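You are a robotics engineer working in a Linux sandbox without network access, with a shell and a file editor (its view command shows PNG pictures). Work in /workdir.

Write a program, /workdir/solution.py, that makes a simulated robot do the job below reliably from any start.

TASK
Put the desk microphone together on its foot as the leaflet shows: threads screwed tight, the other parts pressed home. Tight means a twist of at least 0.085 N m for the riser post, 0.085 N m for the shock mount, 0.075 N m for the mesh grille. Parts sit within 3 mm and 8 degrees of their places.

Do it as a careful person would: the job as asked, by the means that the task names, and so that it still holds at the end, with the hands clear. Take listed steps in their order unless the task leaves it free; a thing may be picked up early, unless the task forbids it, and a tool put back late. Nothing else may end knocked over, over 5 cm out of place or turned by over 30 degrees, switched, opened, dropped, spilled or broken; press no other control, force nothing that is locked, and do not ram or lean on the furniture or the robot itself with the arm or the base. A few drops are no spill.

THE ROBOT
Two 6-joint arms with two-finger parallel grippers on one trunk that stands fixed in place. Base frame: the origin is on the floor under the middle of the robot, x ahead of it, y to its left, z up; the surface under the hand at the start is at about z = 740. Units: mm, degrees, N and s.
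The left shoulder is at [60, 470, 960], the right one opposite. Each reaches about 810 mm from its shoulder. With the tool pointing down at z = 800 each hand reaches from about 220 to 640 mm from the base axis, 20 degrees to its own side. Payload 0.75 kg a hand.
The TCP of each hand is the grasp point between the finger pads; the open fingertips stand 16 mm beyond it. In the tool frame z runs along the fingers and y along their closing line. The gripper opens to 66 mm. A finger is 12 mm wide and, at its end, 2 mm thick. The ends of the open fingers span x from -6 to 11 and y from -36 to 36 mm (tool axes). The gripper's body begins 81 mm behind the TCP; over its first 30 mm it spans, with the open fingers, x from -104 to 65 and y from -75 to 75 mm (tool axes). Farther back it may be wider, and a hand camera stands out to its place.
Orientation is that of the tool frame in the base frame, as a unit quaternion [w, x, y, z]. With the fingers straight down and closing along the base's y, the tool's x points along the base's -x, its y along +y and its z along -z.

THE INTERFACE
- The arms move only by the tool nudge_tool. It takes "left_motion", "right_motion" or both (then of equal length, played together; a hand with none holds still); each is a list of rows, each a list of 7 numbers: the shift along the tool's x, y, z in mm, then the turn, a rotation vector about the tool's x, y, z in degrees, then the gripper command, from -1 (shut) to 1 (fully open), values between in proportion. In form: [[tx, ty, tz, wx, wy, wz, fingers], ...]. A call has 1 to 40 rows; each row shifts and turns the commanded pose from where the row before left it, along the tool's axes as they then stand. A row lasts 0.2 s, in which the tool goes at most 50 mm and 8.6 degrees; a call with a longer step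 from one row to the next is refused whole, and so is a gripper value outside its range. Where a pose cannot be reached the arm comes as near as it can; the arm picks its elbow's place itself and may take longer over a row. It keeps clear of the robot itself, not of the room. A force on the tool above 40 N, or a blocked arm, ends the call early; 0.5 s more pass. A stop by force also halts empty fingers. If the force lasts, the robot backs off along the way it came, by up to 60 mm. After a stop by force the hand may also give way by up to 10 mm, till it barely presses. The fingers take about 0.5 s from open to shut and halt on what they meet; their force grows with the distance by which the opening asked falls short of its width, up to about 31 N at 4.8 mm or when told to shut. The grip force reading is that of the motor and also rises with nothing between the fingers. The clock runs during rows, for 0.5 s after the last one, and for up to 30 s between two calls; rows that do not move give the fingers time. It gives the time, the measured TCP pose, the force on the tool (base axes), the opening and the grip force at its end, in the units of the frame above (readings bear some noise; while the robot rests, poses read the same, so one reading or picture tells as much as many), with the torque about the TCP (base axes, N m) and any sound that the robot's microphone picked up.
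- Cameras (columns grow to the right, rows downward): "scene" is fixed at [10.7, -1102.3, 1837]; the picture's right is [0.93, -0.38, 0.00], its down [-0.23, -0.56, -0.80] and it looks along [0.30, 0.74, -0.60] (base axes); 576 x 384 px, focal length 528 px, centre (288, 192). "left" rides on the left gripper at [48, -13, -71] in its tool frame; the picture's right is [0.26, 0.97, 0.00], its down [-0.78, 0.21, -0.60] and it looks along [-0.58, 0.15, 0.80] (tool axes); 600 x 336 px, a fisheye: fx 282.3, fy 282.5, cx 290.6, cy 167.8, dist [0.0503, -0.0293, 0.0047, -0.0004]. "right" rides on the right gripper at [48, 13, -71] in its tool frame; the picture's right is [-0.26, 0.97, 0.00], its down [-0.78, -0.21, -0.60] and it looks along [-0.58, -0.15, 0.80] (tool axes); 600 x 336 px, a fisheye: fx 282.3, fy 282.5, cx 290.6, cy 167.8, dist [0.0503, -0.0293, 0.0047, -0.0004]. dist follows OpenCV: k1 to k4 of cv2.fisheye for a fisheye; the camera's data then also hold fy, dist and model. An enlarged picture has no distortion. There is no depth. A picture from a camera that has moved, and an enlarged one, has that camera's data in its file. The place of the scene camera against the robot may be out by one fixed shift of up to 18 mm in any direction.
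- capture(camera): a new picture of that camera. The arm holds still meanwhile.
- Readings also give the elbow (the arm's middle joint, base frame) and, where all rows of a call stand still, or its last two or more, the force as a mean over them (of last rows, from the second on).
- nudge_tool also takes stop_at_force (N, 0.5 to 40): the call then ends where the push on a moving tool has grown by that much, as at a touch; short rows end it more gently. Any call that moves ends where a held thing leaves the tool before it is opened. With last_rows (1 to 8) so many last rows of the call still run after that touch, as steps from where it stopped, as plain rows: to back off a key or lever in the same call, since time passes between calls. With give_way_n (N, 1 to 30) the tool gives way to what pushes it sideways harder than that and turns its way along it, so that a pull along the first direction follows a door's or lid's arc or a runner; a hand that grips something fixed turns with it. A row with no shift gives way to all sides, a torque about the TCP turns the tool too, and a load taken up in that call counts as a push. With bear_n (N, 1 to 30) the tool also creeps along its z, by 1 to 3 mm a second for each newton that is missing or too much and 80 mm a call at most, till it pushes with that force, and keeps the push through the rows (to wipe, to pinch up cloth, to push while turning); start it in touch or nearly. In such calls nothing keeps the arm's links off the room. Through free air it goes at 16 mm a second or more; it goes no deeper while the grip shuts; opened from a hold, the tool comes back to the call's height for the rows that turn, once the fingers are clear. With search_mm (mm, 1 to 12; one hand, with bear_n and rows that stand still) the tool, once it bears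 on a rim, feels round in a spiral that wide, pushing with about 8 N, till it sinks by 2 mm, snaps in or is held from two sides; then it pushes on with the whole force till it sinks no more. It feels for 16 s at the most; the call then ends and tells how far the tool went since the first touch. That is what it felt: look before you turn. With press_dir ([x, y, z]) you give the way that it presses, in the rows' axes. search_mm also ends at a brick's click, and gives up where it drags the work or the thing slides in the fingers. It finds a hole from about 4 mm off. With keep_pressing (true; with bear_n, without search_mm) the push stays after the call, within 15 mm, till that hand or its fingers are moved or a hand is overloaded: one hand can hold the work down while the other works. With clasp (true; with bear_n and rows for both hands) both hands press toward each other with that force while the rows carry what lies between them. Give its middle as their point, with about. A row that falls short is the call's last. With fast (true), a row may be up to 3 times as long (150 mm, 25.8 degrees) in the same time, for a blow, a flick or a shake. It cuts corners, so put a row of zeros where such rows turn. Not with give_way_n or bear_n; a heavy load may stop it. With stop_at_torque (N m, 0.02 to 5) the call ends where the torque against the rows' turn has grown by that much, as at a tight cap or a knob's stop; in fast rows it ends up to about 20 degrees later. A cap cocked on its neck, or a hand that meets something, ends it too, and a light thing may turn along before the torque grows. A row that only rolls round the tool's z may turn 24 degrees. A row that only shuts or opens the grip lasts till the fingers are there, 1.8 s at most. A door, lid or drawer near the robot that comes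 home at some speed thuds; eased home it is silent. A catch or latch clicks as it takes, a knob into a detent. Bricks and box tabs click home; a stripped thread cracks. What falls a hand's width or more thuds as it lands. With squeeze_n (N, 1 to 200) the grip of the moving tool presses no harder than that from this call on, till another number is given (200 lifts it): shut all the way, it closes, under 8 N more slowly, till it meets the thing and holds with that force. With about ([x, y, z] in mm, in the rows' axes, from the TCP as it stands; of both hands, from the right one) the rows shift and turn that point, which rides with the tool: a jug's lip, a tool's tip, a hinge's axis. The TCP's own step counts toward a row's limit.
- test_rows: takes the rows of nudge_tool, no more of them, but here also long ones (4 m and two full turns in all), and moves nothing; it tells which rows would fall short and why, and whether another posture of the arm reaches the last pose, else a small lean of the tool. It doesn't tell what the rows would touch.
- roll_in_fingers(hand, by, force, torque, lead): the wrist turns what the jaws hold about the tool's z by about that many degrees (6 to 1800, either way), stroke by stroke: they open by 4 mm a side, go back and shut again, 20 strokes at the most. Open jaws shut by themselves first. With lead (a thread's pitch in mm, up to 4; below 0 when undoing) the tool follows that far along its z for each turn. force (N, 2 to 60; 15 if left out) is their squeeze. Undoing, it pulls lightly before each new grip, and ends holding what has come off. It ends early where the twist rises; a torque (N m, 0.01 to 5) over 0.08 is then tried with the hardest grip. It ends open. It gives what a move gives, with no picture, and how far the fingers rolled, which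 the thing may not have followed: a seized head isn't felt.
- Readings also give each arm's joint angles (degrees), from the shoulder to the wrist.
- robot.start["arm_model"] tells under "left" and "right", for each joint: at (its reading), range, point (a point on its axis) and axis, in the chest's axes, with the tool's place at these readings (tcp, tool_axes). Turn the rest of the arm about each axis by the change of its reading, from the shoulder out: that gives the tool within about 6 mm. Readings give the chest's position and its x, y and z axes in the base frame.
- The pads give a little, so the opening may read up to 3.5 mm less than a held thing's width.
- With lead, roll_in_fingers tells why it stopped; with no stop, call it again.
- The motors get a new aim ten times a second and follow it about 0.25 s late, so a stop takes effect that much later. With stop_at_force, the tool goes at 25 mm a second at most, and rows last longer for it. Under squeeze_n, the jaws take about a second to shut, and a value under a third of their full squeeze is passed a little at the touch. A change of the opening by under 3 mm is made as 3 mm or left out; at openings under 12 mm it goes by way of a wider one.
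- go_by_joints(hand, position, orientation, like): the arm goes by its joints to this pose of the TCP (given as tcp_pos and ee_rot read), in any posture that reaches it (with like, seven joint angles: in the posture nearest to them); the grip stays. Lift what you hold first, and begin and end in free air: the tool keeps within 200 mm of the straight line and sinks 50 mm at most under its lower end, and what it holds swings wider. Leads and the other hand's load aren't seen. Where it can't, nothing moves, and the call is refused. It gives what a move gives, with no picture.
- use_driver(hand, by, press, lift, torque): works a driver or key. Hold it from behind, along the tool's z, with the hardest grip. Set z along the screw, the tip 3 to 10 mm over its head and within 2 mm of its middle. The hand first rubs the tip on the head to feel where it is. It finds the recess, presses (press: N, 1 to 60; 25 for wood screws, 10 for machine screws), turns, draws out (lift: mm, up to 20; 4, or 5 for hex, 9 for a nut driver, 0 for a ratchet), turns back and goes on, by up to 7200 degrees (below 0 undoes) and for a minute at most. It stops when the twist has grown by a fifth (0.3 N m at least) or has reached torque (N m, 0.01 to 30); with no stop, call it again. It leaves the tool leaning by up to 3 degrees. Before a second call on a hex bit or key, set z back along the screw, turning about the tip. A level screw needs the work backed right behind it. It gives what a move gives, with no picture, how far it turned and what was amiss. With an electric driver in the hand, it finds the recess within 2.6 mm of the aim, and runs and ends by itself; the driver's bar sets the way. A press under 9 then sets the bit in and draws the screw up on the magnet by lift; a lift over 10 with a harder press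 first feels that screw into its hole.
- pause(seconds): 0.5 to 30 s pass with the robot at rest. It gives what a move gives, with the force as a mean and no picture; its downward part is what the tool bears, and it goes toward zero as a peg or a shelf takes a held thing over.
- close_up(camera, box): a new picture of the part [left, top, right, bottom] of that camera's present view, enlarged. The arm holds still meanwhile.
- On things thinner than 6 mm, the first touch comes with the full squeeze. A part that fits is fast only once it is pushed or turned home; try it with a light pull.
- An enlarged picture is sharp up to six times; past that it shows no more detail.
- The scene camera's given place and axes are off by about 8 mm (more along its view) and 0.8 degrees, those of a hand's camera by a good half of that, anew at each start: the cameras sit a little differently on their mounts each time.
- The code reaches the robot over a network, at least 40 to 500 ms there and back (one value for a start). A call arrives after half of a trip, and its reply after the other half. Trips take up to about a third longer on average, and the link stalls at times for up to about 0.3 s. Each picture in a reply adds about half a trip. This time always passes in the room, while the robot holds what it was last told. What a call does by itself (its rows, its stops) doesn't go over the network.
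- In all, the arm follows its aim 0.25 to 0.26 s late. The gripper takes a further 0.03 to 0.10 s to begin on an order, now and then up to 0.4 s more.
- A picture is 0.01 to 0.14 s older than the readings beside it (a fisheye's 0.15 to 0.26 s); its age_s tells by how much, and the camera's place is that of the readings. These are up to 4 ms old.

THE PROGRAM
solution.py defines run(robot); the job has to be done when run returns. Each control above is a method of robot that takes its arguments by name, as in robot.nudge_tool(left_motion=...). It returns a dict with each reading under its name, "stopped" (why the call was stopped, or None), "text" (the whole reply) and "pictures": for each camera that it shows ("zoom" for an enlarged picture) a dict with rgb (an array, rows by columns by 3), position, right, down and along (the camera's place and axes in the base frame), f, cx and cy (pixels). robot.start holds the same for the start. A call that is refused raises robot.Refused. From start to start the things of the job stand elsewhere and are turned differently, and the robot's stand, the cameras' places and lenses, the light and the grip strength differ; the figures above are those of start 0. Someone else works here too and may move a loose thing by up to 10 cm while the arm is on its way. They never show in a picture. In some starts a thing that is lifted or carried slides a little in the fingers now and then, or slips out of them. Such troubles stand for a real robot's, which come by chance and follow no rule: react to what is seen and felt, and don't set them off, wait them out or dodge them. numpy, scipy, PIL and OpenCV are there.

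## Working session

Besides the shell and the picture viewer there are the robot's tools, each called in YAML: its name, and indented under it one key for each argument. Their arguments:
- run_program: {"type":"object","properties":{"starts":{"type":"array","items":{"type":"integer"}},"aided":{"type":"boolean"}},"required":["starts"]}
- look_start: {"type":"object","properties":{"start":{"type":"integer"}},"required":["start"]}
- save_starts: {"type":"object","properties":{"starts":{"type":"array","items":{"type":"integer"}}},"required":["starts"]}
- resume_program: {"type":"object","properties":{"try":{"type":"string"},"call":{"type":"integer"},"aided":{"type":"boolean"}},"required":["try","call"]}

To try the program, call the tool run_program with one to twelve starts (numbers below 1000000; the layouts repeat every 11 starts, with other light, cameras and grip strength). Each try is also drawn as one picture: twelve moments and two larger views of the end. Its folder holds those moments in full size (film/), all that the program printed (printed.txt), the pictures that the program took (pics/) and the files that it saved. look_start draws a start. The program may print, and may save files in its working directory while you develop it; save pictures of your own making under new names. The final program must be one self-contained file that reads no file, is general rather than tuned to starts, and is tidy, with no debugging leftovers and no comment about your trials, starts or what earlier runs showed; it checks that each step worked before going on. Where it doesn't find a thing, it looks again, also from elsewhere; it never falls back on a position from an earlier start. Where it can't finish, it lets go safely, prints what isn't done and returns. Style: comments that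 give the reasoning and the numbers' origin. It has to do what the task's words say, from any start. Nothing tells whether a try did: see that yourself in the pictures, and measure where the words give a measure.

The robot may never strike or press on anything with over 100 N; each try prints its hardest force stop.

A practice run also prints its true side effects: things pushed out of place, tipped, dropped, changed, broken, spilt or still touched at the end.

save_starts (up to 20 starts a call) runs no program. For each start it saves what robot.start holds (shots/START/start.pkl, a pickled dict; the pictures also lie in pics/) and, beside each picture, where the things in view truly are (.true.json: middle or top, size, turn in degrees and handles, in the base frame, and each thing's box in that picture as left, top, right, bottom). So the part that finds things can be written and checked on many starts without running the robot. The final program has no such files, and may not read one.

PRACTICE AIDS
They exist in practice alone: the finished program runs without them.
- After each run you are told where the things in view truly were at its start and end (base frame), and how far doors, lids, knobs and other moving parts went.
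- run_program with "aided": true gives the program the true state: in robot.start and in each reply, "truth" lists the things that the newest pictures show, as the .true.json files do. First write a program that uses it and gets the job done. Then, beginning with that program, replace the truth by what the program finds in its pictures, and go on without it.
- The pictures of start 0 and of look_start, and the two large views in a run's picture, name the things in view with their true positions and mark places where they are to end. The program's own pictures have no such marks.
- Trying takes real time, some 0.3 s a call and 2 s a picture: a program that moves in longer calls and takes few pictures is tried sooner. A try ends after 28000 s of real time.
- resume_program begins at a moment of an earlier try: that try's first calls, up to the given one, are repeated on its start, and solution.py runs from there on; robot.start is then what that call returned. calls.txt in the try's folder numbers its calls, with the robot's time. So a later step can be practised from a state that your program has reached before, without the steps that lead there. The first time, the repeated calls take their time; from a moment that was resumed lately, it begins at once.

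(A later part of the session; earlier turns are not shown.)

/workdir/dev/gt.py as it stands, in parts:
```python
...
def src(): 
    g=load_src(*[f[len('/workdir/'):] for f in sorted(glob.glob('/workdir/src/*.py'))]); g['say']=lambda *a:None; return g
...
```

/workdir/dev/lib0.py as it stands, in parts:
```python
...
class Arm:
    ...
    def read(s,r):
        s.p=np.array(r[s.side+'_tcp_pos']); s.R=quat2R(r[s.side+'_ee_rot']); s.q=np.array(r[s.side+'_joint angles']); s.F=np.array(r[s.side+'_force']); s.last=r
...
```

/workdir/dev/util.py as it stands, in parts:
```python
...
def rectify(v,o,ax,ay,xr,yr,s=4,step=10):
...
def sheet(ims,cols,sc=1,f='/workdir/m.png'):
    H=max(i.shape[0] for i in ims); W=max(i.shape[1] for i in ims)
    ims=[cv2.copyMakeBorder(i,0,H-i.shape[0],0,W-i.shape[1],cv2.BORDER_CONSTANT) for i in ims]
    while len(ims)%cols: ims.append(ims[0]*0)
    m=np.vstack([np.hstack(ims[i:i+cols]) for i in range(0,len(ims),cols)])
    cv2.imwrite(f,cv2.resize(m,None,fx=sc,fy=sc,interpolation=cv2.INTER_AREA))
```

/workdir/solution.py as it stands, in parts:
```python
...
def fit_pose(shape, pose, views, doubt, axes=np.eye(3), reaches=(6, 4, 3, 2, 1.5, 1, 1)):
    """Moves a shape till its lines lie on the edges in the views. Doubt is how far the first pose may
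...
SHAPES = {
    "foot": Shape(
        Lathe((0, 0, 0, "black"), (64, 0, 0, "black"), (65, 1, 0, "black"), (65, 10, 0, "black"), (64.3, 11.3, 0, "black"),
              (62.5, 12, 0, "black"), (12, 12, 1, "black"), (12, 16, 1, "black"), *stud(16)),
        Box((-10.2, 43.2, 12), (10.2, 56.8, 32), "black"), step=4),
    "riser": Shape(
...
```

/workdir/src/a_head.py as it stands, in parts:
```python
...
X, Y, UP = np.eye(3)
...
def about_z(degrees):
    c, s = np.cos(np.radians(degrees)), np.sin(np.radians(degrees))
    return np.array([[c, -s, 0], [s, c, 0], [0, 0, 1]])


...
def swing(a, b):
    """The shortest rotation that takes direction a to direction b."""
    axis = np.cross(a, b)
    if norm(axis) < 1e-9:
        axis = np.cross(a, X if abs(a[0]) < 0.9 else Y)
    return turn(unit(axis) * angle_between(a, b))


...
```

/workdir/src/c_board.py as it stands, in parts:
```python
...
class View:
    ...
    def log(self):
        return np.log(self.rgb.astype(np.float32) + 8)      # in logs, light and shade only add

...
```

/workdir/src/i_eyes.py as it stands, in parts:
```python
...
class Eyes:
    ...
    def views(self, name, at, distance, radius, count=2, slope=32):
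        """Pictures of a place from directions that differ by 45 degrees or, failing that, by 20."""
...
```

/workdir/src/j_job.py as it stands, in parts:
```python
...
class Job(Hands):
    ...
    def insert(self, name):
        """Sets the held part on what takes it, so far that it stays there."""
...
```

```bash
cd /workdir; cut -c1-230 runs/023_start21/dbg.txt | grep -v "^ *[0-9]* *[0-9]* *\(found\|  at\|  width\)" | head -150
```

```text
  27   8 calibrated left 8 8
  52  16 calibrated right 8 8
  52  16 board [568.14 -25.42 748.  ] [(array([-1.75,  0.07, -0.36,  4.62,  1.77,  2.94]), array([ 0.  ,  2.97, -0.22])), (array([ 0.1 ,  0.35, -0.66,  1.3 , -0.25, -0.54]), array([ 0.  , -2.97, -0.4 ]))]
  81  30 study foot 2 1.14 0.57 [527.83 -25.41 748.08] [0.01 0.01 1.  ] -179 <529 -27 764 y-91 t0>
  81  30 take foot right [ 50.59  61.25  44.15 -12.65  66.    54.2 ] 0.2 [0, 50, 24]
  83  31   confirm foot 0.52 [0.09 0.3  0.  ] [0.01 0.   1.  ]
  88  31   slid 41 [-7.35  2.35 -2.51] [ 0.88  0.14  0.3  -0.03 -0.21 -1.92] [  2.2 -10.4   3.7] 20.9
  95  33 study foot 2 1.12 0.56 [310.56  -0.5  739.57] [0.01 0.   1.  ] 68 <312 -1 756 y9 t0>
  95  33 take foot right [62.44 64.53 38.19  0.34 77.65 -5.33] 0.2 [0, 50, 24]
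  97  34   confirm foot 0.46 [ 0.06 -0.13 -0.23] [0. 0. 1.]
 103  34 TROUBLE the fingers shut to 0.0 mm on the foot
 110  36 study foot 2 1.2 0.69 [310.36  -0.3  739.33] [0.01 0.01 1.  ] 126 <312 -1 756 y9 t0>
 110  36 take foot right [56.39 49.17 75.13 37.14 50.99 88.17] 1.0 [0, 50, 24]
 112  37   confirm foot 0.48 [ 0.04 -0.45  0.24] [0. 0. 1.]
 116  37 TROUBLE the fingers shut to 0.0 mm on the foot
 123  39 study foot 2 1.1 0.51 [310.37  -0.51 739.83] [0. 0. 1.] -78 <312 -1 756 y9 t0>
 123  39 STATE begin_riser 123
 128  41 study riser 2 0.8 0.37 [473.89 127.53 757.53] [ 0.93  0.36 -0.02] -63 <489 131 758 y111 t90>
 128  41 take riser left [40.47 53.03 62.29 -9.91 63.16 65.61] 1.0 [ 0.  0. 27.]
 130  42   confirm riser 0.27 [0.44 0.02 0.13] [ 0.93  0.36 -0.02]
 137  43   in hand riser [0.3, 0.14, 0.19, 0.15, 0.2, 0.13] [ 2.29 -0.16 11.31] [-0.99 -0.    0.13] was [ 3.48  0.   10.68] [-0.98 -0.    0.17] 19.0
 140  43 put riser [ 43.95  27.26 116.26  -7.88  30.18  35.03] [-0.54 -1.28  1.48] [2.2 0.4 4.9]
 146  45 study riser 2 0.75 0.41 [361.65 208.04 749.36] [-0.96  0.27  0.  ] -105 <339 215 750 y74 t90>
 146  45 take riser left [37.55 38.06 97.52 10.88 62.74 14.77] 0.5 [ 0.  0. 27.]
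 148  46   confirm riser 0.34 [ 0.18  0.47 -0.44] [-0.96  0.28 -0.  ]
 153  46 TROUBLE the left arm was stopped: stopped in row 16 (left hand): the held thing left the tool; the commanded pose is now the measured one
 161  48 study foot 2 1.17 0.64 [310.38  -0.22 739.47] [0.01 0.   1.  ] 112 <312 -1 756 y9 t0>
 162  48 take foot left [61.96 52.22 64.57 -1.05 78.09 -5.74] 0.7 [0, 50, 24]
 164  49   confirm foot 0.37 [-0.49 -0.28  0.66] [0.01 0.   1.  ]
 168  49 TROUBLE the fingers shut to 0.0 mm on the foot
 176  51 study foot 2 1.1 0.57 [310.62  -0.52 739.18] [ 0. -0.  1.] -80 <312 -1 756 y9 t0>
 176  51 STATE begin_riser 176
 181  53 study riser 2 0.72 0.57 [347.83 236.37 749.26] [-0.47 -0.88 -0.  ] -29 <338 213 750 y151 t90>
 181  53 take riser left [ 60.    42.44  96.93 -32.44  69.05 -39.45] 1.0 [ 0.  0. 27.]
 183  54   confirm riser 0.28 [-0.85  1.13 -0.79] [-0.47 -0.88 -0.  ]
 189  55   in hand riser [0.64, 0.25, 0.59, 0.6, 0.59, 0.62] [ 2.94 -0.41 10.88] [-0.8   0.01 -0.61] was [ 3.59  0.   10.86] [-0.78  0.   -0.62] 18.9
 192  55 put riser [ 41.31  48.07  88.55 -36.48  85.7  148.94] [-1.12  0.79 -1.12] [-3.8  2.6  6.4]
 198  57 study riser 2 0.81 0.4 [411.27 327.36 739.26] [-0. -0.  1.] 89 <414 326 766 y60 t0>
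 198  57 take riser left [ 22.52  27.2  112.72  -0.03  40.05   1.34] 0.1 [ 0.  0. 27.]
 200  58   confirm riser 0.35 [ 0.94 -0.03 -0.61] [-0. -0.  1.]
 208  59   in hand riser [0.66, 0.1, 0.33, 0.61, 0.3, 0.26] [ 3.47 -0.18  4.95] [ 0.    0.01 -1.  ] was [3.29 0.   3.93] [-0. -0. -1.] 18.9
 213  61   confirm foot 0.42 [-0.41 -0.02  0.2 ] [ 0.01 -0.    1.  ]
 216  61   hover 18.0 [0.36 0.63 1.53] [62.33 47.57 64.51 -0.43 67.96  2.53]
 217  61   hover 14 [ 0.21 -0.37 -0.2 ] [62.29 47.79 64.54 -0.48 67.93  2.44]
 217  61 STATE hover_riser 217
 218  61   down [ 1.65 -1.97 10.  ] F [-2.1  4.3 11.1] Tz 0.04 w 18.9 <313 -2 795 y21 t3> <312 -1 756 y9 t0>
 219  61   searched [ 0.52 -1.44  2.54] F [-2.58  3.49  9.96] Tz 0.02 w 18.9 <312 -1 789 y20 t0> <312 -1 756 y10 t0> the left tool went since the first touch: [0.3, -0.6, -1.2]
 224  62   confirm riser 0.51 [0.23 2.82 0.59] [0. 0. 1.]
 229  62   stroke 269 False 3.9 [-1.35  2.04  2.21] F [0.1 2.4 2.3] Tz -0.09 w 19.0 <311 -1 788 y111 t0> <311 -1 756 y10 t0>
 233  63   confirm riser 0.53 [ 1.38 -0.19 -0.04] [0. 0. 1.]
 238  63   stroke 539 False 3.2 [-1.35  2.01  1.13] F [ 3.4 -4.7  3.9] Tz -0.08 w 18.9 <311 0 786 y-160 t0> <311 0 756 y10 t0>
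 242  64   confirm riser 0.52 [ 1.4   0.32 -0.15] [0.   0.01 1.  ]
 250  64   stroke 808 False 2.7 [-1.94  4.41  0.08] F [-2.8  5.9 -2.2] Tz -0.03 w 18.9 <311 1 785 y-69 t0> <311 1 756 y10 t0>
 254  65   confirm riser 0.52 [ 1.45 -0.6   0.28] [-0. -0.  1.]
 263  65   stroke 1077 False 2.2 [-2.77  6.1  -0.79] F [ 2.2 -4.7  1.9] Tz -0.15 w 18.9 <310 3 784 y23 t0> <310 3 756 y10 t0>
 267  66   confirm riser 0.52 [ 1.38 -0.21 -0.12] [-0.  0.  1.]
 275  66   stroke 1095 True 3.1 [-0.71  6.26 -1.01] F [ 1.1 -1.8  0.5] Tz 0.21 w 19.1 <311 3 784 y9 t0> <311 3 756 y11 t0> stopped in row 3 (left hand): the torque grew by the amount asked; the commanded pose is now the measured o
 280  66   twist 0.241 -0.93 <311 3 784 y6 t0>
 286  68 check riser 0.6 [-0.09  0.4   0.43] 0.5 foot [309.02   3.71 739.12] <311 3 784 y6 t0> <311 3 756 y11 t0>
 286  68 STATE begin_mount 286
 290  70 study mount 2 1.24 0.67 [508.42 217.2  747.46] [-0.    0.01  1.  ] -115 <510 216 767 y-111 t0>
 290  70 take mount left [ 29.64  45.36  73.57   0.36  60.74 -15.09] 0.0 [ 0.  0. 32.]
 292  71   confirm mount 0.79 [-0.98  0.47  0.08] [0.   0.01 1.  ]
 306  72   in hand mount [0.51, 0.23, 0.5, 0.22, 0.29, 0.44] [ 0.04 -0.48 -0.45] [ 0.02  0.01 -1.  ] was [1.04 0.   0.28] [-0.  0. -1.] 54.9
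 311  74   confirm foot 0.69 [-0.11 -0.45  0.48] [ 0. -0.  1.]
 315  74   hover 16.0 [ 0.04 -0.45  1.57] [62.36 43.59 64.42 -0.95 73.06  2.53]
 316  74   hover 15 [0.05 0.33 0.27] [62.23 43.58 64.38 -0.53 72.95  2.15]
 316  74 STATE hover_mount 316
 317  74   down [ 1.6  -3.82  9.64] F [ 4.3 -7.2 10.6] Tz 0.00 w 54.2 <312 0 829 y-129 t4> <311 3 756 y11 t0>
 318  74   searched [ 0.61 -2.3   1.75] F [ 2.14 -4.82  9.66] Tz -0.02 w 52.8 <311 1 824 y-132 t6> <311 3 756 y11 t0> the left tool went since the first touch: [-1.2, 1.4, -7.8] stopped in row 3 (left hand): it sank and bears agai
 323  75   confirm mount 0.27 [0.31 1.31 1.4 ] [-0.    0.01  1.  ]
 323  75 TROUBLE the mount is not where it was
 329  77 study foot 2 1.17 0.52 [310.19   3.09 739.27] [ 0. -0.  1.] -79 <311 3 756 y11 t0>
 329  77 STATE begin_mount 329
 329  77 take mount left [61.96 43.74 65.86  0.09 69.26  2.5 ] 0.0 [ 0.  0. 32.]
 331  78   confirm mount 0.63 [-1.47  1.81  1.76] [-0.01  0.02  1.  ]
 340  79   confirm mount 0.75 [0.25 1.1  0.98] [-0.    0.01  1.  ]
 345  79   stroke 270 False 2.8 [-3.36  2.19  3.69] F [-5.3  6.2  0.4] Tz -0.06 w 57.1 <308 3 821 y-42 t0> <308 3 756 y9 t0>
 349  80   confirm mount 0.76 [ 0.46 -0.44 -0.4 ] [-0. -0.  1.]
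 355  80   stroke 539 False 3.2 [-4.9   2.49  2.67] F [ 0.6 -3.2  2.8] Tz -0.04 w 56.7 <307 3 820 y51 t0> <307 3 756 y8 t0>
 359  81   confirm mount 0.76 [ 0.94 -0.84 -0.24] [ 0. -0.  1.]
 363  81   stroke 809 False 3.4 [-7.82  6.44  0.63] F [-2.1  0.2  5.9] Tz -0.10 w 55.6 <306 6 819 y146 t0> <306 7 756 y6 t0>
 367  82   confirm mount 0.73 [ 2.05 -1.17  0.34] [ 0.01 -0.01  1.  ]
 373  82   stroke 1078 False 3.3 [-6.66  5.1   0.4 ] F [ 4.3 -8.1  2.9] Tz -0.07 w 55.4 <306 7 818 y-123 t0> <306 7 756 y7 t0>
 377  83   confirm mount 0.74 [ 1.03 -0.48  0.01] [0.01 0.01 1.  ]
 384  83   stroke 1108 True 2.9 [-5.39  4.76  0.05] F [ 1.9 -2.1 -0.2] Tz 0.19 w 55.5 <306 7 817 y-151 t0> <306 7 756 y7 t0> stopped in row 5 (left hand): the torque grew by the amount asked; the commanded pose is now the measured
 389  83   twist 0.394 -1.27 <305 6 817 y-160 t0>
 395  85 check mount 0.54 [-1.91  0.85  0.59] 0.3 foot [306.35   4.84 739.27] <305 6 817 y-160 t0> <305 6 756 y-2 t0>
 395  85 STATE begin_body 395
 399  87 study body 2 1.05 0.61 [556.1  177.49 767.61] [ 0.98  0.21 -0.01] -75 <592 183 767 y-78 t90>
 399  87 take body left [ 32.8   58.9   51.35 -18.14  58.78  52.69] 0.5 [ 0.  0. 45.]
 401  88   confirm body 0.62 [ 0.18  0.56 -0.71] [ 0.98  0.22 -0.01]
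 415  89   in hand body [0.67, 0.35, 0.37, 0.64, 0.41, 0.55] [-1.43 -0.61  1.2 ] [-0.95  0.03  0.31] was [-0.7   0.    0.99] [-0.94 -0.    0.33] 35.6
 421  89 put body [ 27.04  30.06 113.14 -31.08  30.19  82.55] [-0.97 -0.27  0.05] [ 0.2 -1.2  6.9]
 427  91 study body 2 1.01 0.47 [417.7  305.06 757.79] [0.86 0.52 0.01] 126 <450 321 759 y-59 t90>
 427  91 take body left [11.89 46.43 81.9  17.17 74.69 35.75] 0.6 [ 0.  0. 45.]
 429  92   confirm body 0.71 [-0.08 -0.23 -0.2 ] [0.85 0.52 0.  ]
 441  92 TROUBLE the left arm was stopped: stopped in row 9 (left hand): the held thing left the tool; the commanded pose is now the measured one
 448  94 study foot 2 1.15 0.49 [304.9    6.52 739.73] [-0. -0.  1.] -95 <305 6 756 y-2 t0>
 448  94 STATE begin_body 448
 452  96 study body 2 1.01 0.67 [394.94 319.1  757.91] [0.79 0.61 0.01] 136 <425 339 759 y127 t90>
 452  96 take body left [ 7.33 39.1  97.43 24.83 63.06 28.66] 0.9 [ 0.  0. 45.]
 454  97   confirm body 0.71 [ 0.46  0.01 -0.1 ] [0.79 0.61 0.01]
 460  98   in hand body [0.9, 0.46, 0.38, 0.35, 0.87, 0.47] [ 3.13 -0.62  2.9 ] [-0.88  0.   -0.47] was [3.48 0.   3.03] [-0.88  0.   -0.47] 36.8
 464  98 put body [ 36.69  58.68  66.78 -39.17 104.97 144.19] [-1.22 -1.19 -9.78] [-12.9   8.5  18.3]
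 470 100 study body 2 1.2 0.65 [455.93 333.67 740.28] [-0. -0.  1.] 78 <458 332 775 y-108 t0>
 470 100 take body left [ 19.47  29.66 102.7   -0.32  47.43   7.77] 0.1 [ 0.  0. 45.]
 472 101   confirm body 0.69 [ 0.06 -0.09 -0.01] [-0. -0.  1.]
 481 102   in hand body [0.82, 0.56, 0.46, 0.8, 0.38, 0.3] [ 1.5  -0.48  5.47] [-0.    0.01 -1.  ] was [1.21 0.   2.19] [ 0.  0. -1.] 36.9
 486 104   confirm foot 0.52 [-1.3   0.17 -0.51] [ 0. -0.  1.]
 492 104   hover 24.5 [ 0.19 -0.18  1.38] [62.57 38.97 64.04 -0.5  76.94  2.71]
 499 104   hover 18 [-0.06  0.55  0.35] [62.35 39.28 64.56  0.01 75.95  3.29]
 499 104 STATE hover_body 499
 500 104   down [ 0.64 -1.46 16.01] F [-1.7  5.5 12.9] Tz 0.00 w 36.9 <306 5 862 y-158 t0> <305 6 756 y-2 t0>
 501 104   searched [ 0.75 -1.82  3.87] F [ 0.47 -1.24  8.85] Tz -0.01 w 36.9 <306 5 850 y-159 t1> <305 6 756 y-2 t0> the left tool went since the first touch: [0.0, -0.5, -8.9] stopped in row 3 (left hand): it sank and bears agai
 503 104   press 4 [ 0.91 -2.03  3.57] F [ 1.65 -3.95 15.77] Tz -0.02 w 36.9 <306 5 850 y-159 t2> <305 6 756 y-2 t0>
 504 104   press 10 [ 0.64 -1.63  2.69] F [-2.94  4.66 15.64] Tz 0.03 w 36.9 <306 5 849 y-159 t1> <305 6 756 y-2 t0> heard: snap
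 505 104   press 16 [ 0.66 -1.55  2.58] F [ 1.63 -3.34 21.68] Tz -0.03 w 37.1 <306 5 849 y-159 t1> <306 6 756 y-2 t0>
 506 104   press 22 [ 0.75 -1.34  2.47] F [-0.17 -0.25 25.43] Tz 0.01 w 36.9 <306 5 849 y-159 t1> <306 6 756 y-2 t0>
 513 106 check body 0.49 [ 1.5   0.49 -1.3 ] 1.8 foot [303.88   6.01 739.37] <306 6 849 y-159 t0> <306 6 756 y-2 t0>
 513 106 STATE begin_capsule 513
 518 108 study capsule 2 1.04 0.73 [ 441.62 -138.29  752.92] [-1.   -0.02 -0.  ] -91 <426 -140 753 y90 t91>
 518 108 take capsule right [ 53.84  37.98 102.89 -55.56  32.76 -81.52] 1.2 [ 0.  0. 20.]
 520 109   confirm capsule 0.71 [-0.28  0.01  0.3 ] [-1.   -0.01 -0.01]
 529 110   in hand capsule [0.56, 0.71, 0.39, 0.68, 0.52, 0.6] [ 6.49 -0.12  5.54] [-0.82 -0.   -0.57] was [4.18 0.   5.85] [-0.85 -0.   -0.53] 24.3
 533 110 put capsule [  24.31   48.37   91.97   49.21   77.64 -144.12] [ 1.02 -0.52 -0.68] [-7.6 -3.6  3.9]
 539 112 study capsule 2 1.17 0.75 [ 347.27 -180.03  740.19] [ 0.01 -0.    1.  ] 93 <347 -180 755 y76 t0>
 539 112 take capsule right [ 45.33  31.93 104.95   0.39  43.37  12.  ] 0.0 [ 0.  0. 20.]
 541 113   confirm capsule 0.85 [-0.05  0.37 -0.44] [0.01 0.   1.  ]
 548 114   in hand capsule [0.92, 0.36, 0.18, 0.76, 0.86, 0.86] [ 2.9  -0.07  3.24] [-0.01 -0.   -1.  ] was [2.51 0.   3.37] [ 0.  0. -1.] 24.4
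 553 116   confirm foot 0.61 [ 0.45  0.2  -0.12] [0. 0. 1.]
 556 116   hover 14.0 [ 0.14 -0.71  0.73] [63.03 41.35 55.24 -0.01 83.15  3.74]
 556 116 STATE hover_capsule 556
 557 116   down [-0.04 -0.31  3.87] F [ 2.5  6.9 12.3] Tz 0.02 w 24.4 <305 7 895 y103 t2> <306 6 756 y-2 t0>
 558 116   press 4 [ 0.04 -0.32  2.98] F [ 3.02  7.87 15.32] Tz 0.02 w 24.4 <305 6 894 y103 t3> <306 6 756 y-2 t0>
 559 116   press 10 [-0.08 -0.61  1.87] F [ 1.51  4.2  16.25] Tz 0.02 w 24.4 <305 6 893 y103 t3> <306 6 756 y-2 t0>
 560 116   press 16 [-0.01 -0.81  1.87] F [-4.11 -4.99 16.61] Tz 0.05 w 24.4 <305 6 893 y103 t3> <306 6 756 y-2 t0>
 561 116   press 22 [ 0.06 -0.91  1.88] F [-2.15 -2.81 20.72] Tz 0.15 w 24.4 <305 6 893 y103 t3> <306 6 756 y-2 t0>
 568 118 check capsule 0.78 [-0.2  -0.14  1.37] 2.4 foot [304.12   6.37 739.88] <305 6 893 y103 t3> <306 6 756 y-2 t0>
 568 118 STATE begin_grille 568
 572 120 study grille 2 0.9 0.33 [ 517.86 -165.9   747.48] [-0.03 -0.09  1.  ] 85 <522 -170 768 y-92 t90>
 572 120 take grille right [ 32.65  49.77  66.45   3.82  59.53 -34.35] 0.1 [ 0.  0. 25.]
 574 121   confirm grille 0.4 [ 0.43  1.32 -0.23] [-0.03 -0.09  1.  ]
 578 121 TROUBLE the right arm was stopped: stopped in row 1 (right hand): the force on the tool passed its limit at 40 N (the readings are from after the stop); the commanded pose is now the measured one
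 586 123 study foot 2 1.19 0.4 [304.93   6.3  739.49] [-0.  0.  1.] -70 <306 6 756 y-2 t0>
 586 123 STATE begin_grille 586
 591 125 study grille 2 1.04 0.57 [ 549.96 -166.82  767.7 ] [-0.96 -0.28 -0.01] -164 <525 -175 768 y-75 t90>
 591 125 take grille right [  40.35   41.68   92.68  -50.97   27.38 -116.05] 2.9 [ 0.  0. 25.]
 594 126   confirm grille 0.5 [ 0.08  0.19 -0.34] [-0.96 -0.26 -0.02]
 600 127   in hand grille [0.37, 0.64, 0.42, 0.39, 0.34, 0.35] [ 7.12 -0.16  7.6 ] [-0.83  0.   -0.55] was [3.01 0.   4.17] [-0.85 -0.   -0.53] 37.6
```

```bash
cd /workdir; cut -c1-200 runs/023_start21/dbg.txt | sed -n '178,260p' | grep -v "^ *[0-9]* *[0-9]* *\(found\|  at\|  width\)"; cat runs/023_start21/printed.txt | head -30; python3 - <<'E'
import pickle,collections
for s in (11,21):
    L=pickle.load(open(f'runs/023_start{s}/log.pkl','rb'))
    T=collections.Counter();N=collections.Counter();t=0;rows=0
    for n,kw,r in L[1:]:
        t1=r.get('time_s',t); 
        k=n
        if n=='nudge_tool':
            m=kw.get('left_motion') or kw.get('right_motion'); rows+=len(m)
            k+=' '+','.join(x for x in kw if 'motion' not in x)+(' long' if len(m)>12 else ' short')
        T[k]+=t1-t;N[k]+=1;t=t1
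    print(s,rows,[(k,N[k],round(T[k])) for k in T])
E
```

```text
 548 114   in hand capsule [0.92, 0.36, 0.18, 0.76, 0.86, 0.86] [ 2.9  -0.07  3.24] [-0.01 -0.   -1.  ] was [2.51 0.   3.37] [ 0.  0. -1.] 24.4
 553 116   confirm foot 0.61 [ 0.45  0.2  -0.12] [0. 0. 1.]
 556 116   hover 14.0 [ 0.14 -0.71  0.73] [63.03 41.35 55.24 -0.01 83.15  3.74]
 556 116 STATE hover_capsule 556
 557 116   down [-0.04 -0.31  3.87] F [ 2.5  6.9 12.3] Tz 0.02 w 24.4 <305 7 895 y103 t2> <306 6 756 y-2 t0>
 558 116   press 4 [ 0.04 -0.32  2.98] F [ 3.02  7.87 15.32] Tz 0.02 w 24.4 <305 6 894 y103 t3> <306 6 756 y-2 t0>
 559 116   press 10 [-0.08 -0.61  1.87] F [ 1.51  4.2  16.25] Tz 0.02 w 24.4 <305 6 893 y103 t3> <306 6 756 y-2 t0>
 560 116   press 16 [-0.01 -0.81  1.87] F [-4.11 -4.99 16.61] Tz 0.05 w 24.4 <305 6 893 y103 t3> <306 6 756 y-2 t0>
 561 116   press 22 [ 0.06 -0.91  1.88] F [-2.15 -2.81 20.72] Tz 0.15 w 24.4 <305 6 893 y103 t3> <306 6 756 y-2 t0>
 568 118 check capsule 0.78 [-0.2  -0.14  1.37] 2.4 foot [304.12   6.37 739.88] <305 6 893 y103 t3> <306 6 756 y-2 t0>
 568 118 STATE begin_grille 568
 572 120 study grille 2 0.9 0.33 [ 517.86 -165.9   747.48] [-0.03 -0.09  1.  ] 85 <522 -170 768 y-92 t90>
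 572 120 take grille right [ 32.65  49.77  66.45   3.82  59.53 -34.35] 0.1 [ 0.  0. 25.]
 574 121   confirm grille 0.4 [ 0.43  1.32 -0.23] [-0.03 -0.09  1.  ]
 578 121 TROUBLE the right arm was stopped: stopped in row 1 (right hand): the force on the tool passed its limit at 40 N (the readings are from after the stop); the commanded pose is now the measured
 586 123 study foot 2 1.19 0.4 [304.93   6.3  739.49] [-0.  0.  1.] -70 <306 6 756 y-2 t0>
 586 123 STATE begin_grille 586
 591 125 study grille 2 1.04 0.57 [ 549.96 -166.82  767.7 ] [-0.96 -0.28 -0.01] -164 <525 -175 768 y-75 t90>
 591 125 take grille right [  40.35   41.68   92.68  -50.97   27.38 -116.05] 2.9 [ 0.  0. 25.]
 594 126   confirm grille 0.5 [ 0.08  0.19 -0.34] [-0.96 -0.26 -0.02]
 600 127   in hand grille [0.37, 0.64, 0.42, 0.39, 0.34, 0.35] [ 7.12 -0.16  7.6 ] [-0.83  0.   -0.55] was [3.01 0.   4.17] [-0.85 -0.   -0.53] 37.6
 603 127 put grille [  24.82   49.03   89.82   42.94   84.23 -147.11] [ 1.02 -0.1   0.54] [-7.5 -4.1  5.3]
 609 129 study grille 2 1.08 0.41 [ 331.86 -194.74  739.73] [ 0.02 -0.02  1.  ] 77 <332 -195 766 y-46 t0>
 609 129 take grille right [ 44.92  28.33 110.87   2.7   40.7  -44.2 ] 0.2 [ 0.  0. 25.]
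 611 130   confirm grille 0.44 [ 0.29 -0.28 -0.3 ] [ 0.02 -0.03  1.  ]
 617 131   in hand grille [0.59, 0.37, 0.53, 0.56, 0.35, 0.54] [ 3.2  -0.19  4.1 ] [-0.02  0.01 -1.  ] was [3.61 0.   3.52] [ 0.  0. -1.] 38.0
 622 133   confirm foot 0.64 [-0.21  0.21 -0.65] [-0. -0.  1.]
 626 133   hover 33.0 [-0.13  0.56  1.51] [62.77 40.02 52.73  0.52 86.42  2.67]
 628 133   hover 12 [ 0.54 -0.03 -0.07] [62.87 40.18 56.16  0.5  82.54  2.8 ]
 628 133 STATE hover_grille 628
 629 133   down [0.05 1.59 5.95] F [ 4.1  6.  17. ] Tz 0.10 w 38.0 <304 8 910 y-73 t1> <306 6 756 y-2 t0> stops so far: 1, the hardest at 40 N
 633 134   confirm grille 0.52 [ 0.67 -0.58 -0.31] [-0.01 -0.01  1.  ]
 639 134   stroke 269 False 3.0 [0.35 0.62 5.07] F [-0.2  2.7  4. ] Tz -0.03 w 38.6 <306 7 905 y26 t0> <306 6 756 y-2 t0> stops so far: 1, the hardest at 40 N
 643 135   confirm grille 0.63 [ 0.19 -0.4  -1.91] [ 0.01 -0.    1.  ]
 649 135   stroke 539 False 3.5 [ 0.97 -0.11  2.22] F [1.3 1.6 4.6] Tz -0.05 w 38.0 <306 7 904 y121 t0> <305 6 756 y-2 t0> stops so far: 1, the hardest at 40 N
 653 136   confirm grille 0.63 [-0.59 -0.01 -0.39] [0.01 0.01 1.  ]
 659 136   stroke 809 False 2.3 [1.39 0.47 1.08] F [-0.9 -2.5  2.5] Tz -0.04 w 38.2 <306 7 903 y-148 t0> <305 6 756 y-2 t0> stops so far: 1, the hardest at 40 N
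 663 137   confirm grille 0.6 [-0.96 -0.65 -0.72] [-0.01  0.01  1.  ]
 672 137   stroke 1078 False 2.6 [ 1.42 -0.12 -0.07] F [-3.3 -5.3  0.7] Tz -0.18 w 38.1 <306 7 903 y-57 t0> <305 6 756 y-2 t0> stops so far: 1, the hardest at 40 N
 676 138   confirm grille 0.59 [-0.88  0.15 -0.5 ] [-0.02  0.    1.  ]
 683 138   stroke 1085 True 3.3 [ 0.25  0.31 -0.87] F [-3.  -5.3  0.2] Tz 0.15 w 38.2 <305 6 903 y-64 t0> <305 6 756 y-2 t0> stops so far: 1, the hardest at 40 N stopped in row 3 (right hand): the tor
 688 138   twist 0.247 -0.1 <305 6 903 y-67 t0>
 694 140 check grille 0.7 [-0.08 -0.38  0.09] 0.4 foot [304.47   6.89 739.32] <305 6 903 y-67 t0> <305 6 756 y-2 t0>
 694 140 STATE begin_foam 694
 698 142 study foam 2 1.06 0.56 [ 488.25 -252.38  748.17] [-0.  0.  1.] 90 <487 -254 778 y-111 t0>
 698 142 take foam right [27.36 39.61 84.68 -0.23 55.76 -2.82] 0.0 [ 0.  0. 32.]
 700 143   confirm foam 0.63 [0.42 0.06 0.4 ] [0. 0. 1.]
 711 143 TROUBLE the fingers shut to 35.0 mm on the foam
 719 145 study foot 2 1.17 0.56 [303.59   6.27 739.07] [0. 0. 1.] -108 <305 6 756 y-2 t0>
 720 145 take foot right [46.17 56.87 66.75 40.17 82.11 49.42] 2.3 [0, 50, 24]
 722 146   confirm foot 0.42 [0.29 0.06 0.4 ] [0. 0. 1.]
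 728 146   slid 2 [2.79 0.92 0.33] [-0.25 -0.08  0.02  0.32 -0.49 -0.03] [ 7.1 12.2 -3.2] 11.8
 735 148   not there foot 0.39 <384 -47 760 y-3 t4>
 741 151   searched foot 160 0.96 [384.36 -44.88 744.41] <384 -47 760 y-3 t4>
 745 153 study foot 2 1.05 0.57 [384.05 -45.89 744.05] [-0.07  0.    1.  ] 122 <384 -47 760 y-3 t4>
 745 153 TROUBLE there is no way to slide the foot
 750 155 study foot 2 1.07 0.57 [383.97 -45.84 743.95] [-0.07  0.    1.  ] 129 <384 -47 760 y-3 t4>
 751 155 take foot left [44.23 59.82 58.25 44.51 72.18 63.87] 2.2 [0, 50, 24]
 753 156   confirm foot 0.37 [ 0.82  0.2  -0.2 ] [-0.07 -0.    1.  ]
 756 156 TROUBLE the fingers shut to 0.0 mm on the foot
 764 158 study foot 2 1.1 0.59 [384.19 -45.78 743.64] [-0.07  0.    1.  ] -28 <384 -47 760 y-3 t4>
 764 158 take foot right [38.25 59.98 50.21 25.31 80.61 59.28] 1.4 [0, 50, 24]
 766 159   confirm foot 0.4 [-0.45 -0.41  0.27] [-0.07 -0.    1.  ]
riser: the fingers shut to 0.0 mm on the foot
riser: the fingers shut to 0.0 mm on the foot
riser: the left arm was stopped: stopped in row 16 (left hand): the held thing left the tool; the commanded pose is now the measured one
riser: the fingers shut to 0.0 mm on the foot
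mount: the mount is not where it was
body: the left arm was stopped: stopped in row 9 (left hand): the held thing left the tool; the commanded pose is now the measured one
grille: the right arm was stopped: stopped in row 1 (right hand): the force on the tool passed its limit at 40 N (the readings are from after the stop); the commanded pose is now the measured one
foam: the fingers shut to 35.0 mm on the foam
foam: there is no way to slide the foot
foam: the fingers shut to 0.0 mm on the foot
foam: the fingers shut to 0.0 mm on the foot
foam: the fingers shut to 0.0 mm on the foot
foam: the fingers shut to 0.0 mm on the foot
foam: the fingers shut to 0.0 mm on the foot
ide_foot
    held = self.close_on("foot", plan)
  File "solution.py", line 1507, in close_on
    self.shut(name)
    ~~~~~~~~~^^^^^^
  File "solution.py", line 1517, in shut
    raise Trouble(f"the fingers shut to {width} mm on the {name}")
<run_path>.Trouble: the fingers shut to 0.0 mm on the foot

11 5678 [('go_by_joints', 40, 87), ('nudge_tool  short', 357, 723), ('close_up', 166, 0), ('nudge_tool  long', 147, 914), ('nudge_tool squeeze_n short', 78, 152), ('nudge_tool stop_at_torque long', 16, 141)]
21 5691 [('go_by_joints', 44, 85), ('nudge_tool  short', 345, 658), ('close_up', 168, 0), ('nudge_tool  long', 152, 947), ('nudge_tool squeeze_n short', 84, 149), ('nudge_tool bear_n,search_mm,press_dir short', 3, 25), ('nudge_tool stop_at_torque long', 15, 134)]
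```

View /workdir/runs/023_start21/film.png

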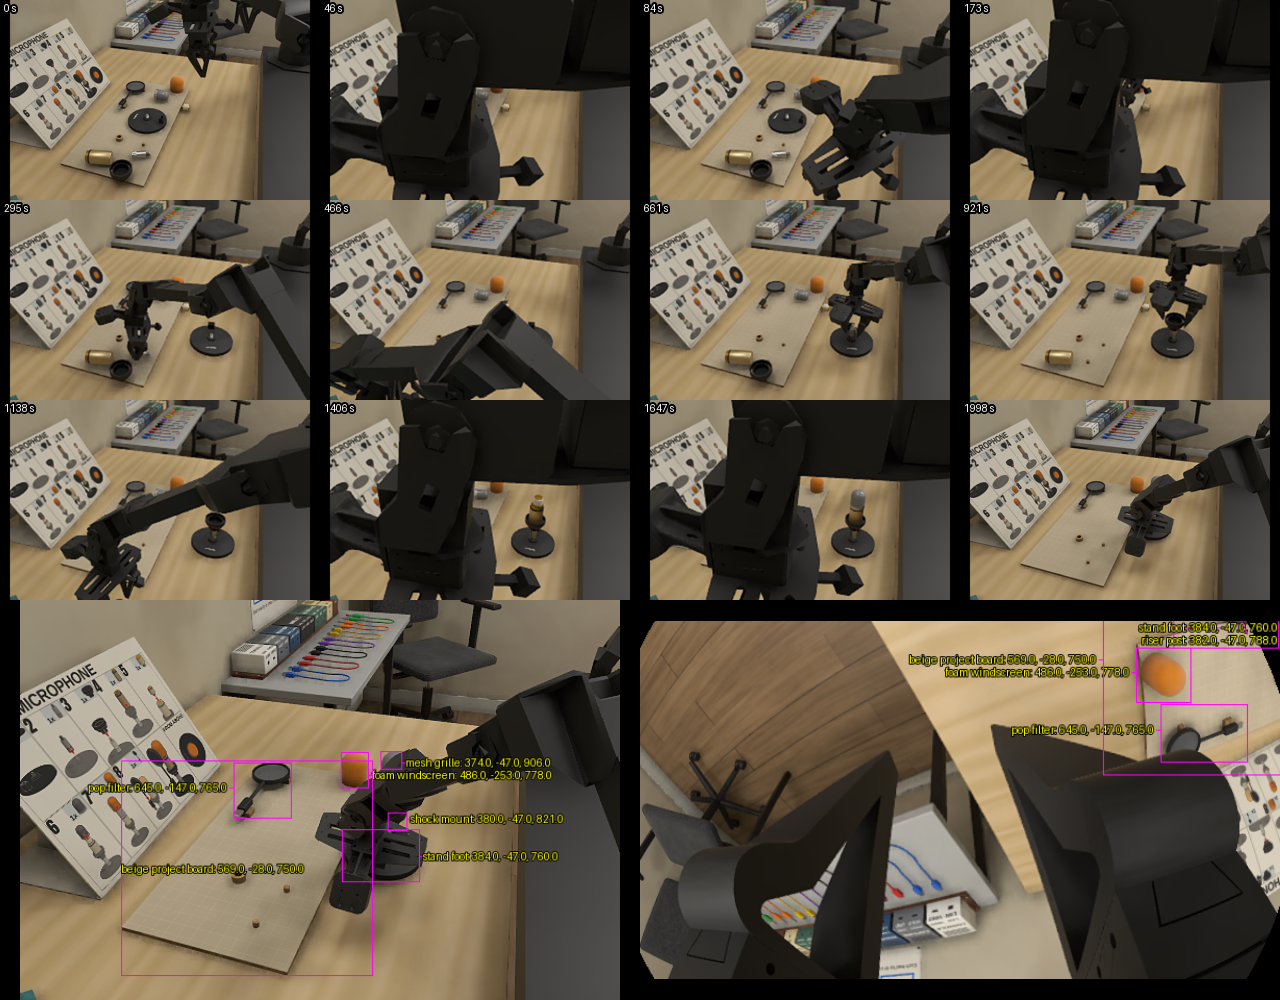

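```bash
cd /workdir; cat dev/gt.py | head -30; cat > dev/lab.py <<'E'
# study views of run logs with truth
import sys,re; sys.path.insert(0,'/workdir/dev')
from gt import *
G=src(); globals().update({k:v for k,v in G.items() if not k.startswith('__')})
np.set_printoptions(suppress=True, linewidth=200, precision=2)
_c={}
def V(d):
    if d not in _c: _c.clear(); _c[d]=views(G,d)
    return _c[d]
def events(d,pat):
    for l in open(d+'/dbg.txt'):
        m=re.match(r'\s*(\d+)\s+(\d+)\s+(.*)',l)
        if m and re.match(pat,m[3]): yield int(m[1]),int(m[2]),m[3]
def nums(t): return [float(x) for x in re.findall(r'-?\d+\.?\d*(?:e-?\d+)?',t)]
def vec(t): return [np.array(nums(x)) for x in re.findall(r'\[([^\]]*)\]',t)]
def tru(t): return [np.array(nums(x)) for x in re.findall(r'<([^>]*)>',t)]
E
python3 - <<'E'
exec(open('/workdir/dev/lab.py').read())
ims=[]
for d in ('runs/023_start21','runs/023_start14'):
    W=V(d)
    for c,n,t in list(events(d,'study foot'))[:10:2]:
        p,z=vec(t); T=tru(t)[0]
        for v in W[n-2:n]:
            R=swing(UP,z)@about_z(T[3]-180)
            ims.append(rectify(v,p+12*UP,R[:,0],-R[:,1],(-70,70),(-70,70),s=2.2,step=1000))
sheet(ims,5)
E
```

```text
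import sys; sys.path.insert(0,'/workdir/dev')
from util import *
np.set_printoptions(suppress=True,precision=2,linewidth=200)
def src(): 
    g=load_src(*[f[len('/workdir/'):] for f in sorted(glob.glob('/workdir/src/*.py'))]); g['say']=lambda *a:None; return g
TN={'foot':'stand foot','riser':'riser post','mount':'shock mount','body':'microphone body','capsule':'microphone capsule','grille':'mesh grille','foam':'foam windscreen','filter':'pop filter'}
def truths(d):
    L=pickle.load(open(d+'/log.pkl','rb')); T={}
    for n,kw,r in L:
        for t in r.get('truth') or []: T.setdefault(t['name'],[]).append(t)
    return T
if __name__=='__main__':
    G=src(); globals().update({k:v for k,v in G.items() if not k.startswith('__')}); out={}
    for s in range(11,22):
        d=f'runs/013_start{s}'; V=views(G,d); T=truths(d); board=pickle.load(open(d+'/cal.pkl','rb'))[0]
        off=np.r_[board[0][:2]-T['beige project board'][0]['centre'][:2],0]; out[s]={}; line=''
        for n in TN:
            a,t=T[TN[n]][0],T[TN[n]][-1]; moved=norm(np.subtract(a['centre'],t['centre']))>5; sh=SHAPES[n]; c=np.array(a['centre'])+off
            W=sorted([v for v in V if v.free(v.project(c)) and (c-v.pose[0])@v.pose[1][:,2]>50],key=lambda v:norm(v.pose[0]-c))[:5]
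            t=a
            if n=='foot': Rs=[about_z(t['yaw']+180)]
            elif n=='filter': Rs=[about_z(t['yaw'])@turn([90,0,0])]
            elif t['tilt']<20: Rs=[np.eye(3)]
            else: Rs=[about_z(t['yaw']+k)@turn([t['tilt'],0,0]) for k in (0,90,180,270)]
            P,sup=max((fit_pose(sh,(c-R@sh.middle,R),W) for R in Rs),key=lambda r:r[1])
            out[s][n]=P,sup,moved; line+=f" {n}:{sup:.2f}{'M' if moved else ''}({norm(P[0]+P[1]@sh.middle-c):.0f},{len(W)})"
        print(s,line,flush=True)
    pickle.dump(out,open('/workdir/dev/gt.pkl','wb'))
```

View /workdir/m.png

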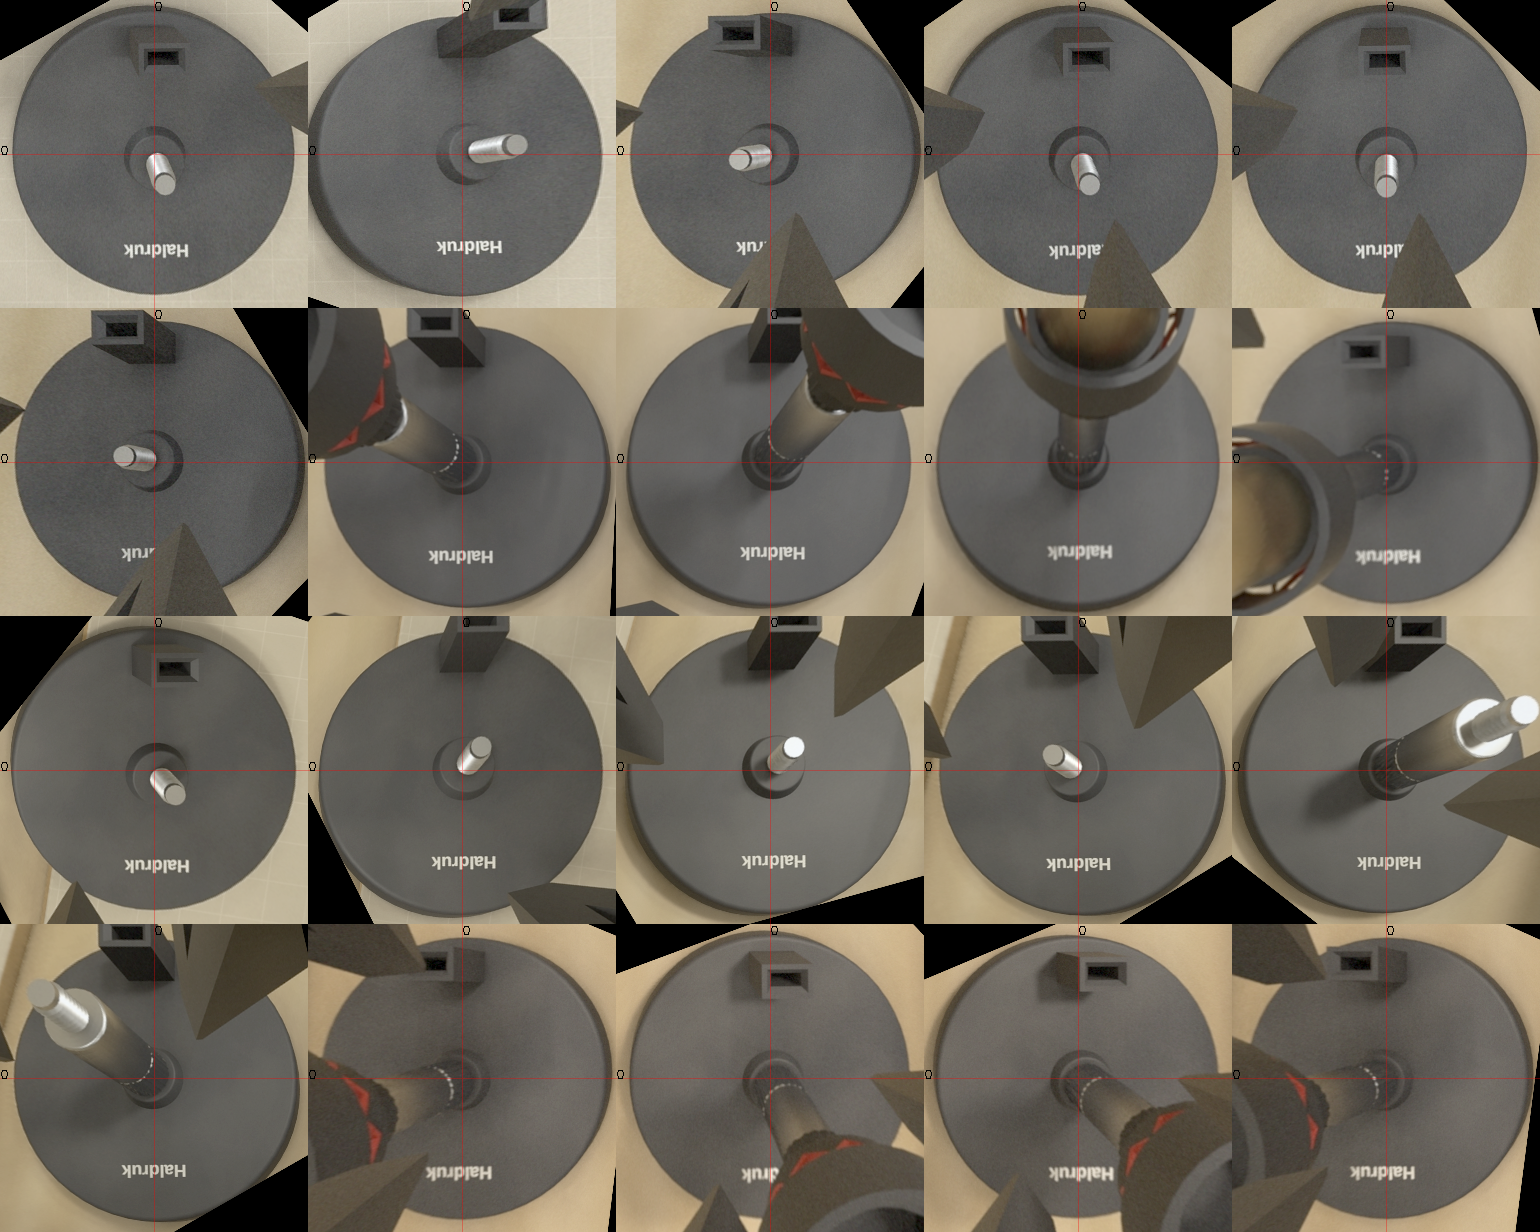

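```bash
cd /workdir; for s in $(seq 11 21); do d=runs/013_start$s; echo $s $(stat -c %y $d/solution.py | cut -c12-19) $(stat -c %y $d/log.pkl | cut -c12-19) $(tail -1 $d/dbg.txt 2>/dev/null| cut -c1-80); done; for s in 11 14 20 21; do tail -1 runs/023_start$s/dbg.txt; done
python3 - <<'E'
exec(open('/workdir/dev/lab.py').read())
ims=[]
for d in ('runs/023_start21','runs/023_start14'):
    W=V(d)
    for c,n,t in list(events(d,'study foot'))[:6:2]:
        p,z=vec(t); T=tru(t)[0]
        P,s=fit_pose(SHAPES['foot'],(p,swing(UP,z)@about_z(T[3]-180)),W[n-2:n],(2,2,1,1,1,3)); p,R=P
        for v in W[n-2:n]:
            ims.append(np.vstack([rectify(v,p+32*UP+50*R[:,1],R[:,0],-R[:,1],(-20,20),(-12,12),s=6,step=5),rectify(v,p+12*UP-44*R[:,1],R[:,0],-R[:,1],(-20,20),(-10,10),s=6,step=5)]))
sheet(ims,6)
E
```

```text
11 18:32:17 18:36:14 board [566.73 73.4 748. ] [array([-0. , 1.46, 0.31]), array([ 0. , -1.46,
12 18:31:44 18:35:33 board [567.84 66.87 748. ] [array([0. , 4.29, 0.32]), array([-0. , -4.29, -0
13 18:33:12 18:36:41 board [566.11 71.1 748. ] [array([0. , 0.35, 0.02]), array([ 0. , -0.35, 0
14 18:32:22 18:36:04 board [510.1 127.79 748. ] [array([-0. , 0.82, -0.58]), array([-0. , -0.82,
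15 18:31:45 18:35:30 board [559.32 -30.05 748. ] [array([-0. , -1.59, 0.42]), array([-0. , 1.59,
16 18:33:11 18:36:24 board [559.35 69.49 748. ] [array([ 0. , 1.89, -0.05]), array([ 0. , -1.89,
17 18:32:22 18:36:20 board [569.52 -54.07 748. ] [array([ 0. , 1.7 , -0.43]), array([-0. , -1.7 ,
18 18:33:03 18:36:23 board [565.86 71.5 748. ] [array([ 0. , 1.32, -0.19]), array([ 0. , -1.32,
19 18:32:24 18:35:58 board [516.7 121.81 748. ] [array([0. , 0.7 , 0.08]), array([-0. , -0.7 , -0
20 18:31:45 18:35:24 board [560.02 -27.78 748. ] [array([0. , 0.14, 0.3 ]), array([-0. , -0.14, 0
21 18:31:40 18:35:28 board [568.09 -25.39 748. ] [array([ 0. , 2.9 , -0.47]), array([ 0. , -2.9 ,
 804 166 END robot 2017 s, real 2924 s, cpu 145 s
 516 112 END robot 1250 s, real 1746 s, cpu 107 s
 346 122 END robot 789 s, real 1106 s, cpu 85 s
 811 168 END robot 1998 s, real 2821 s, cpu 163 s
```

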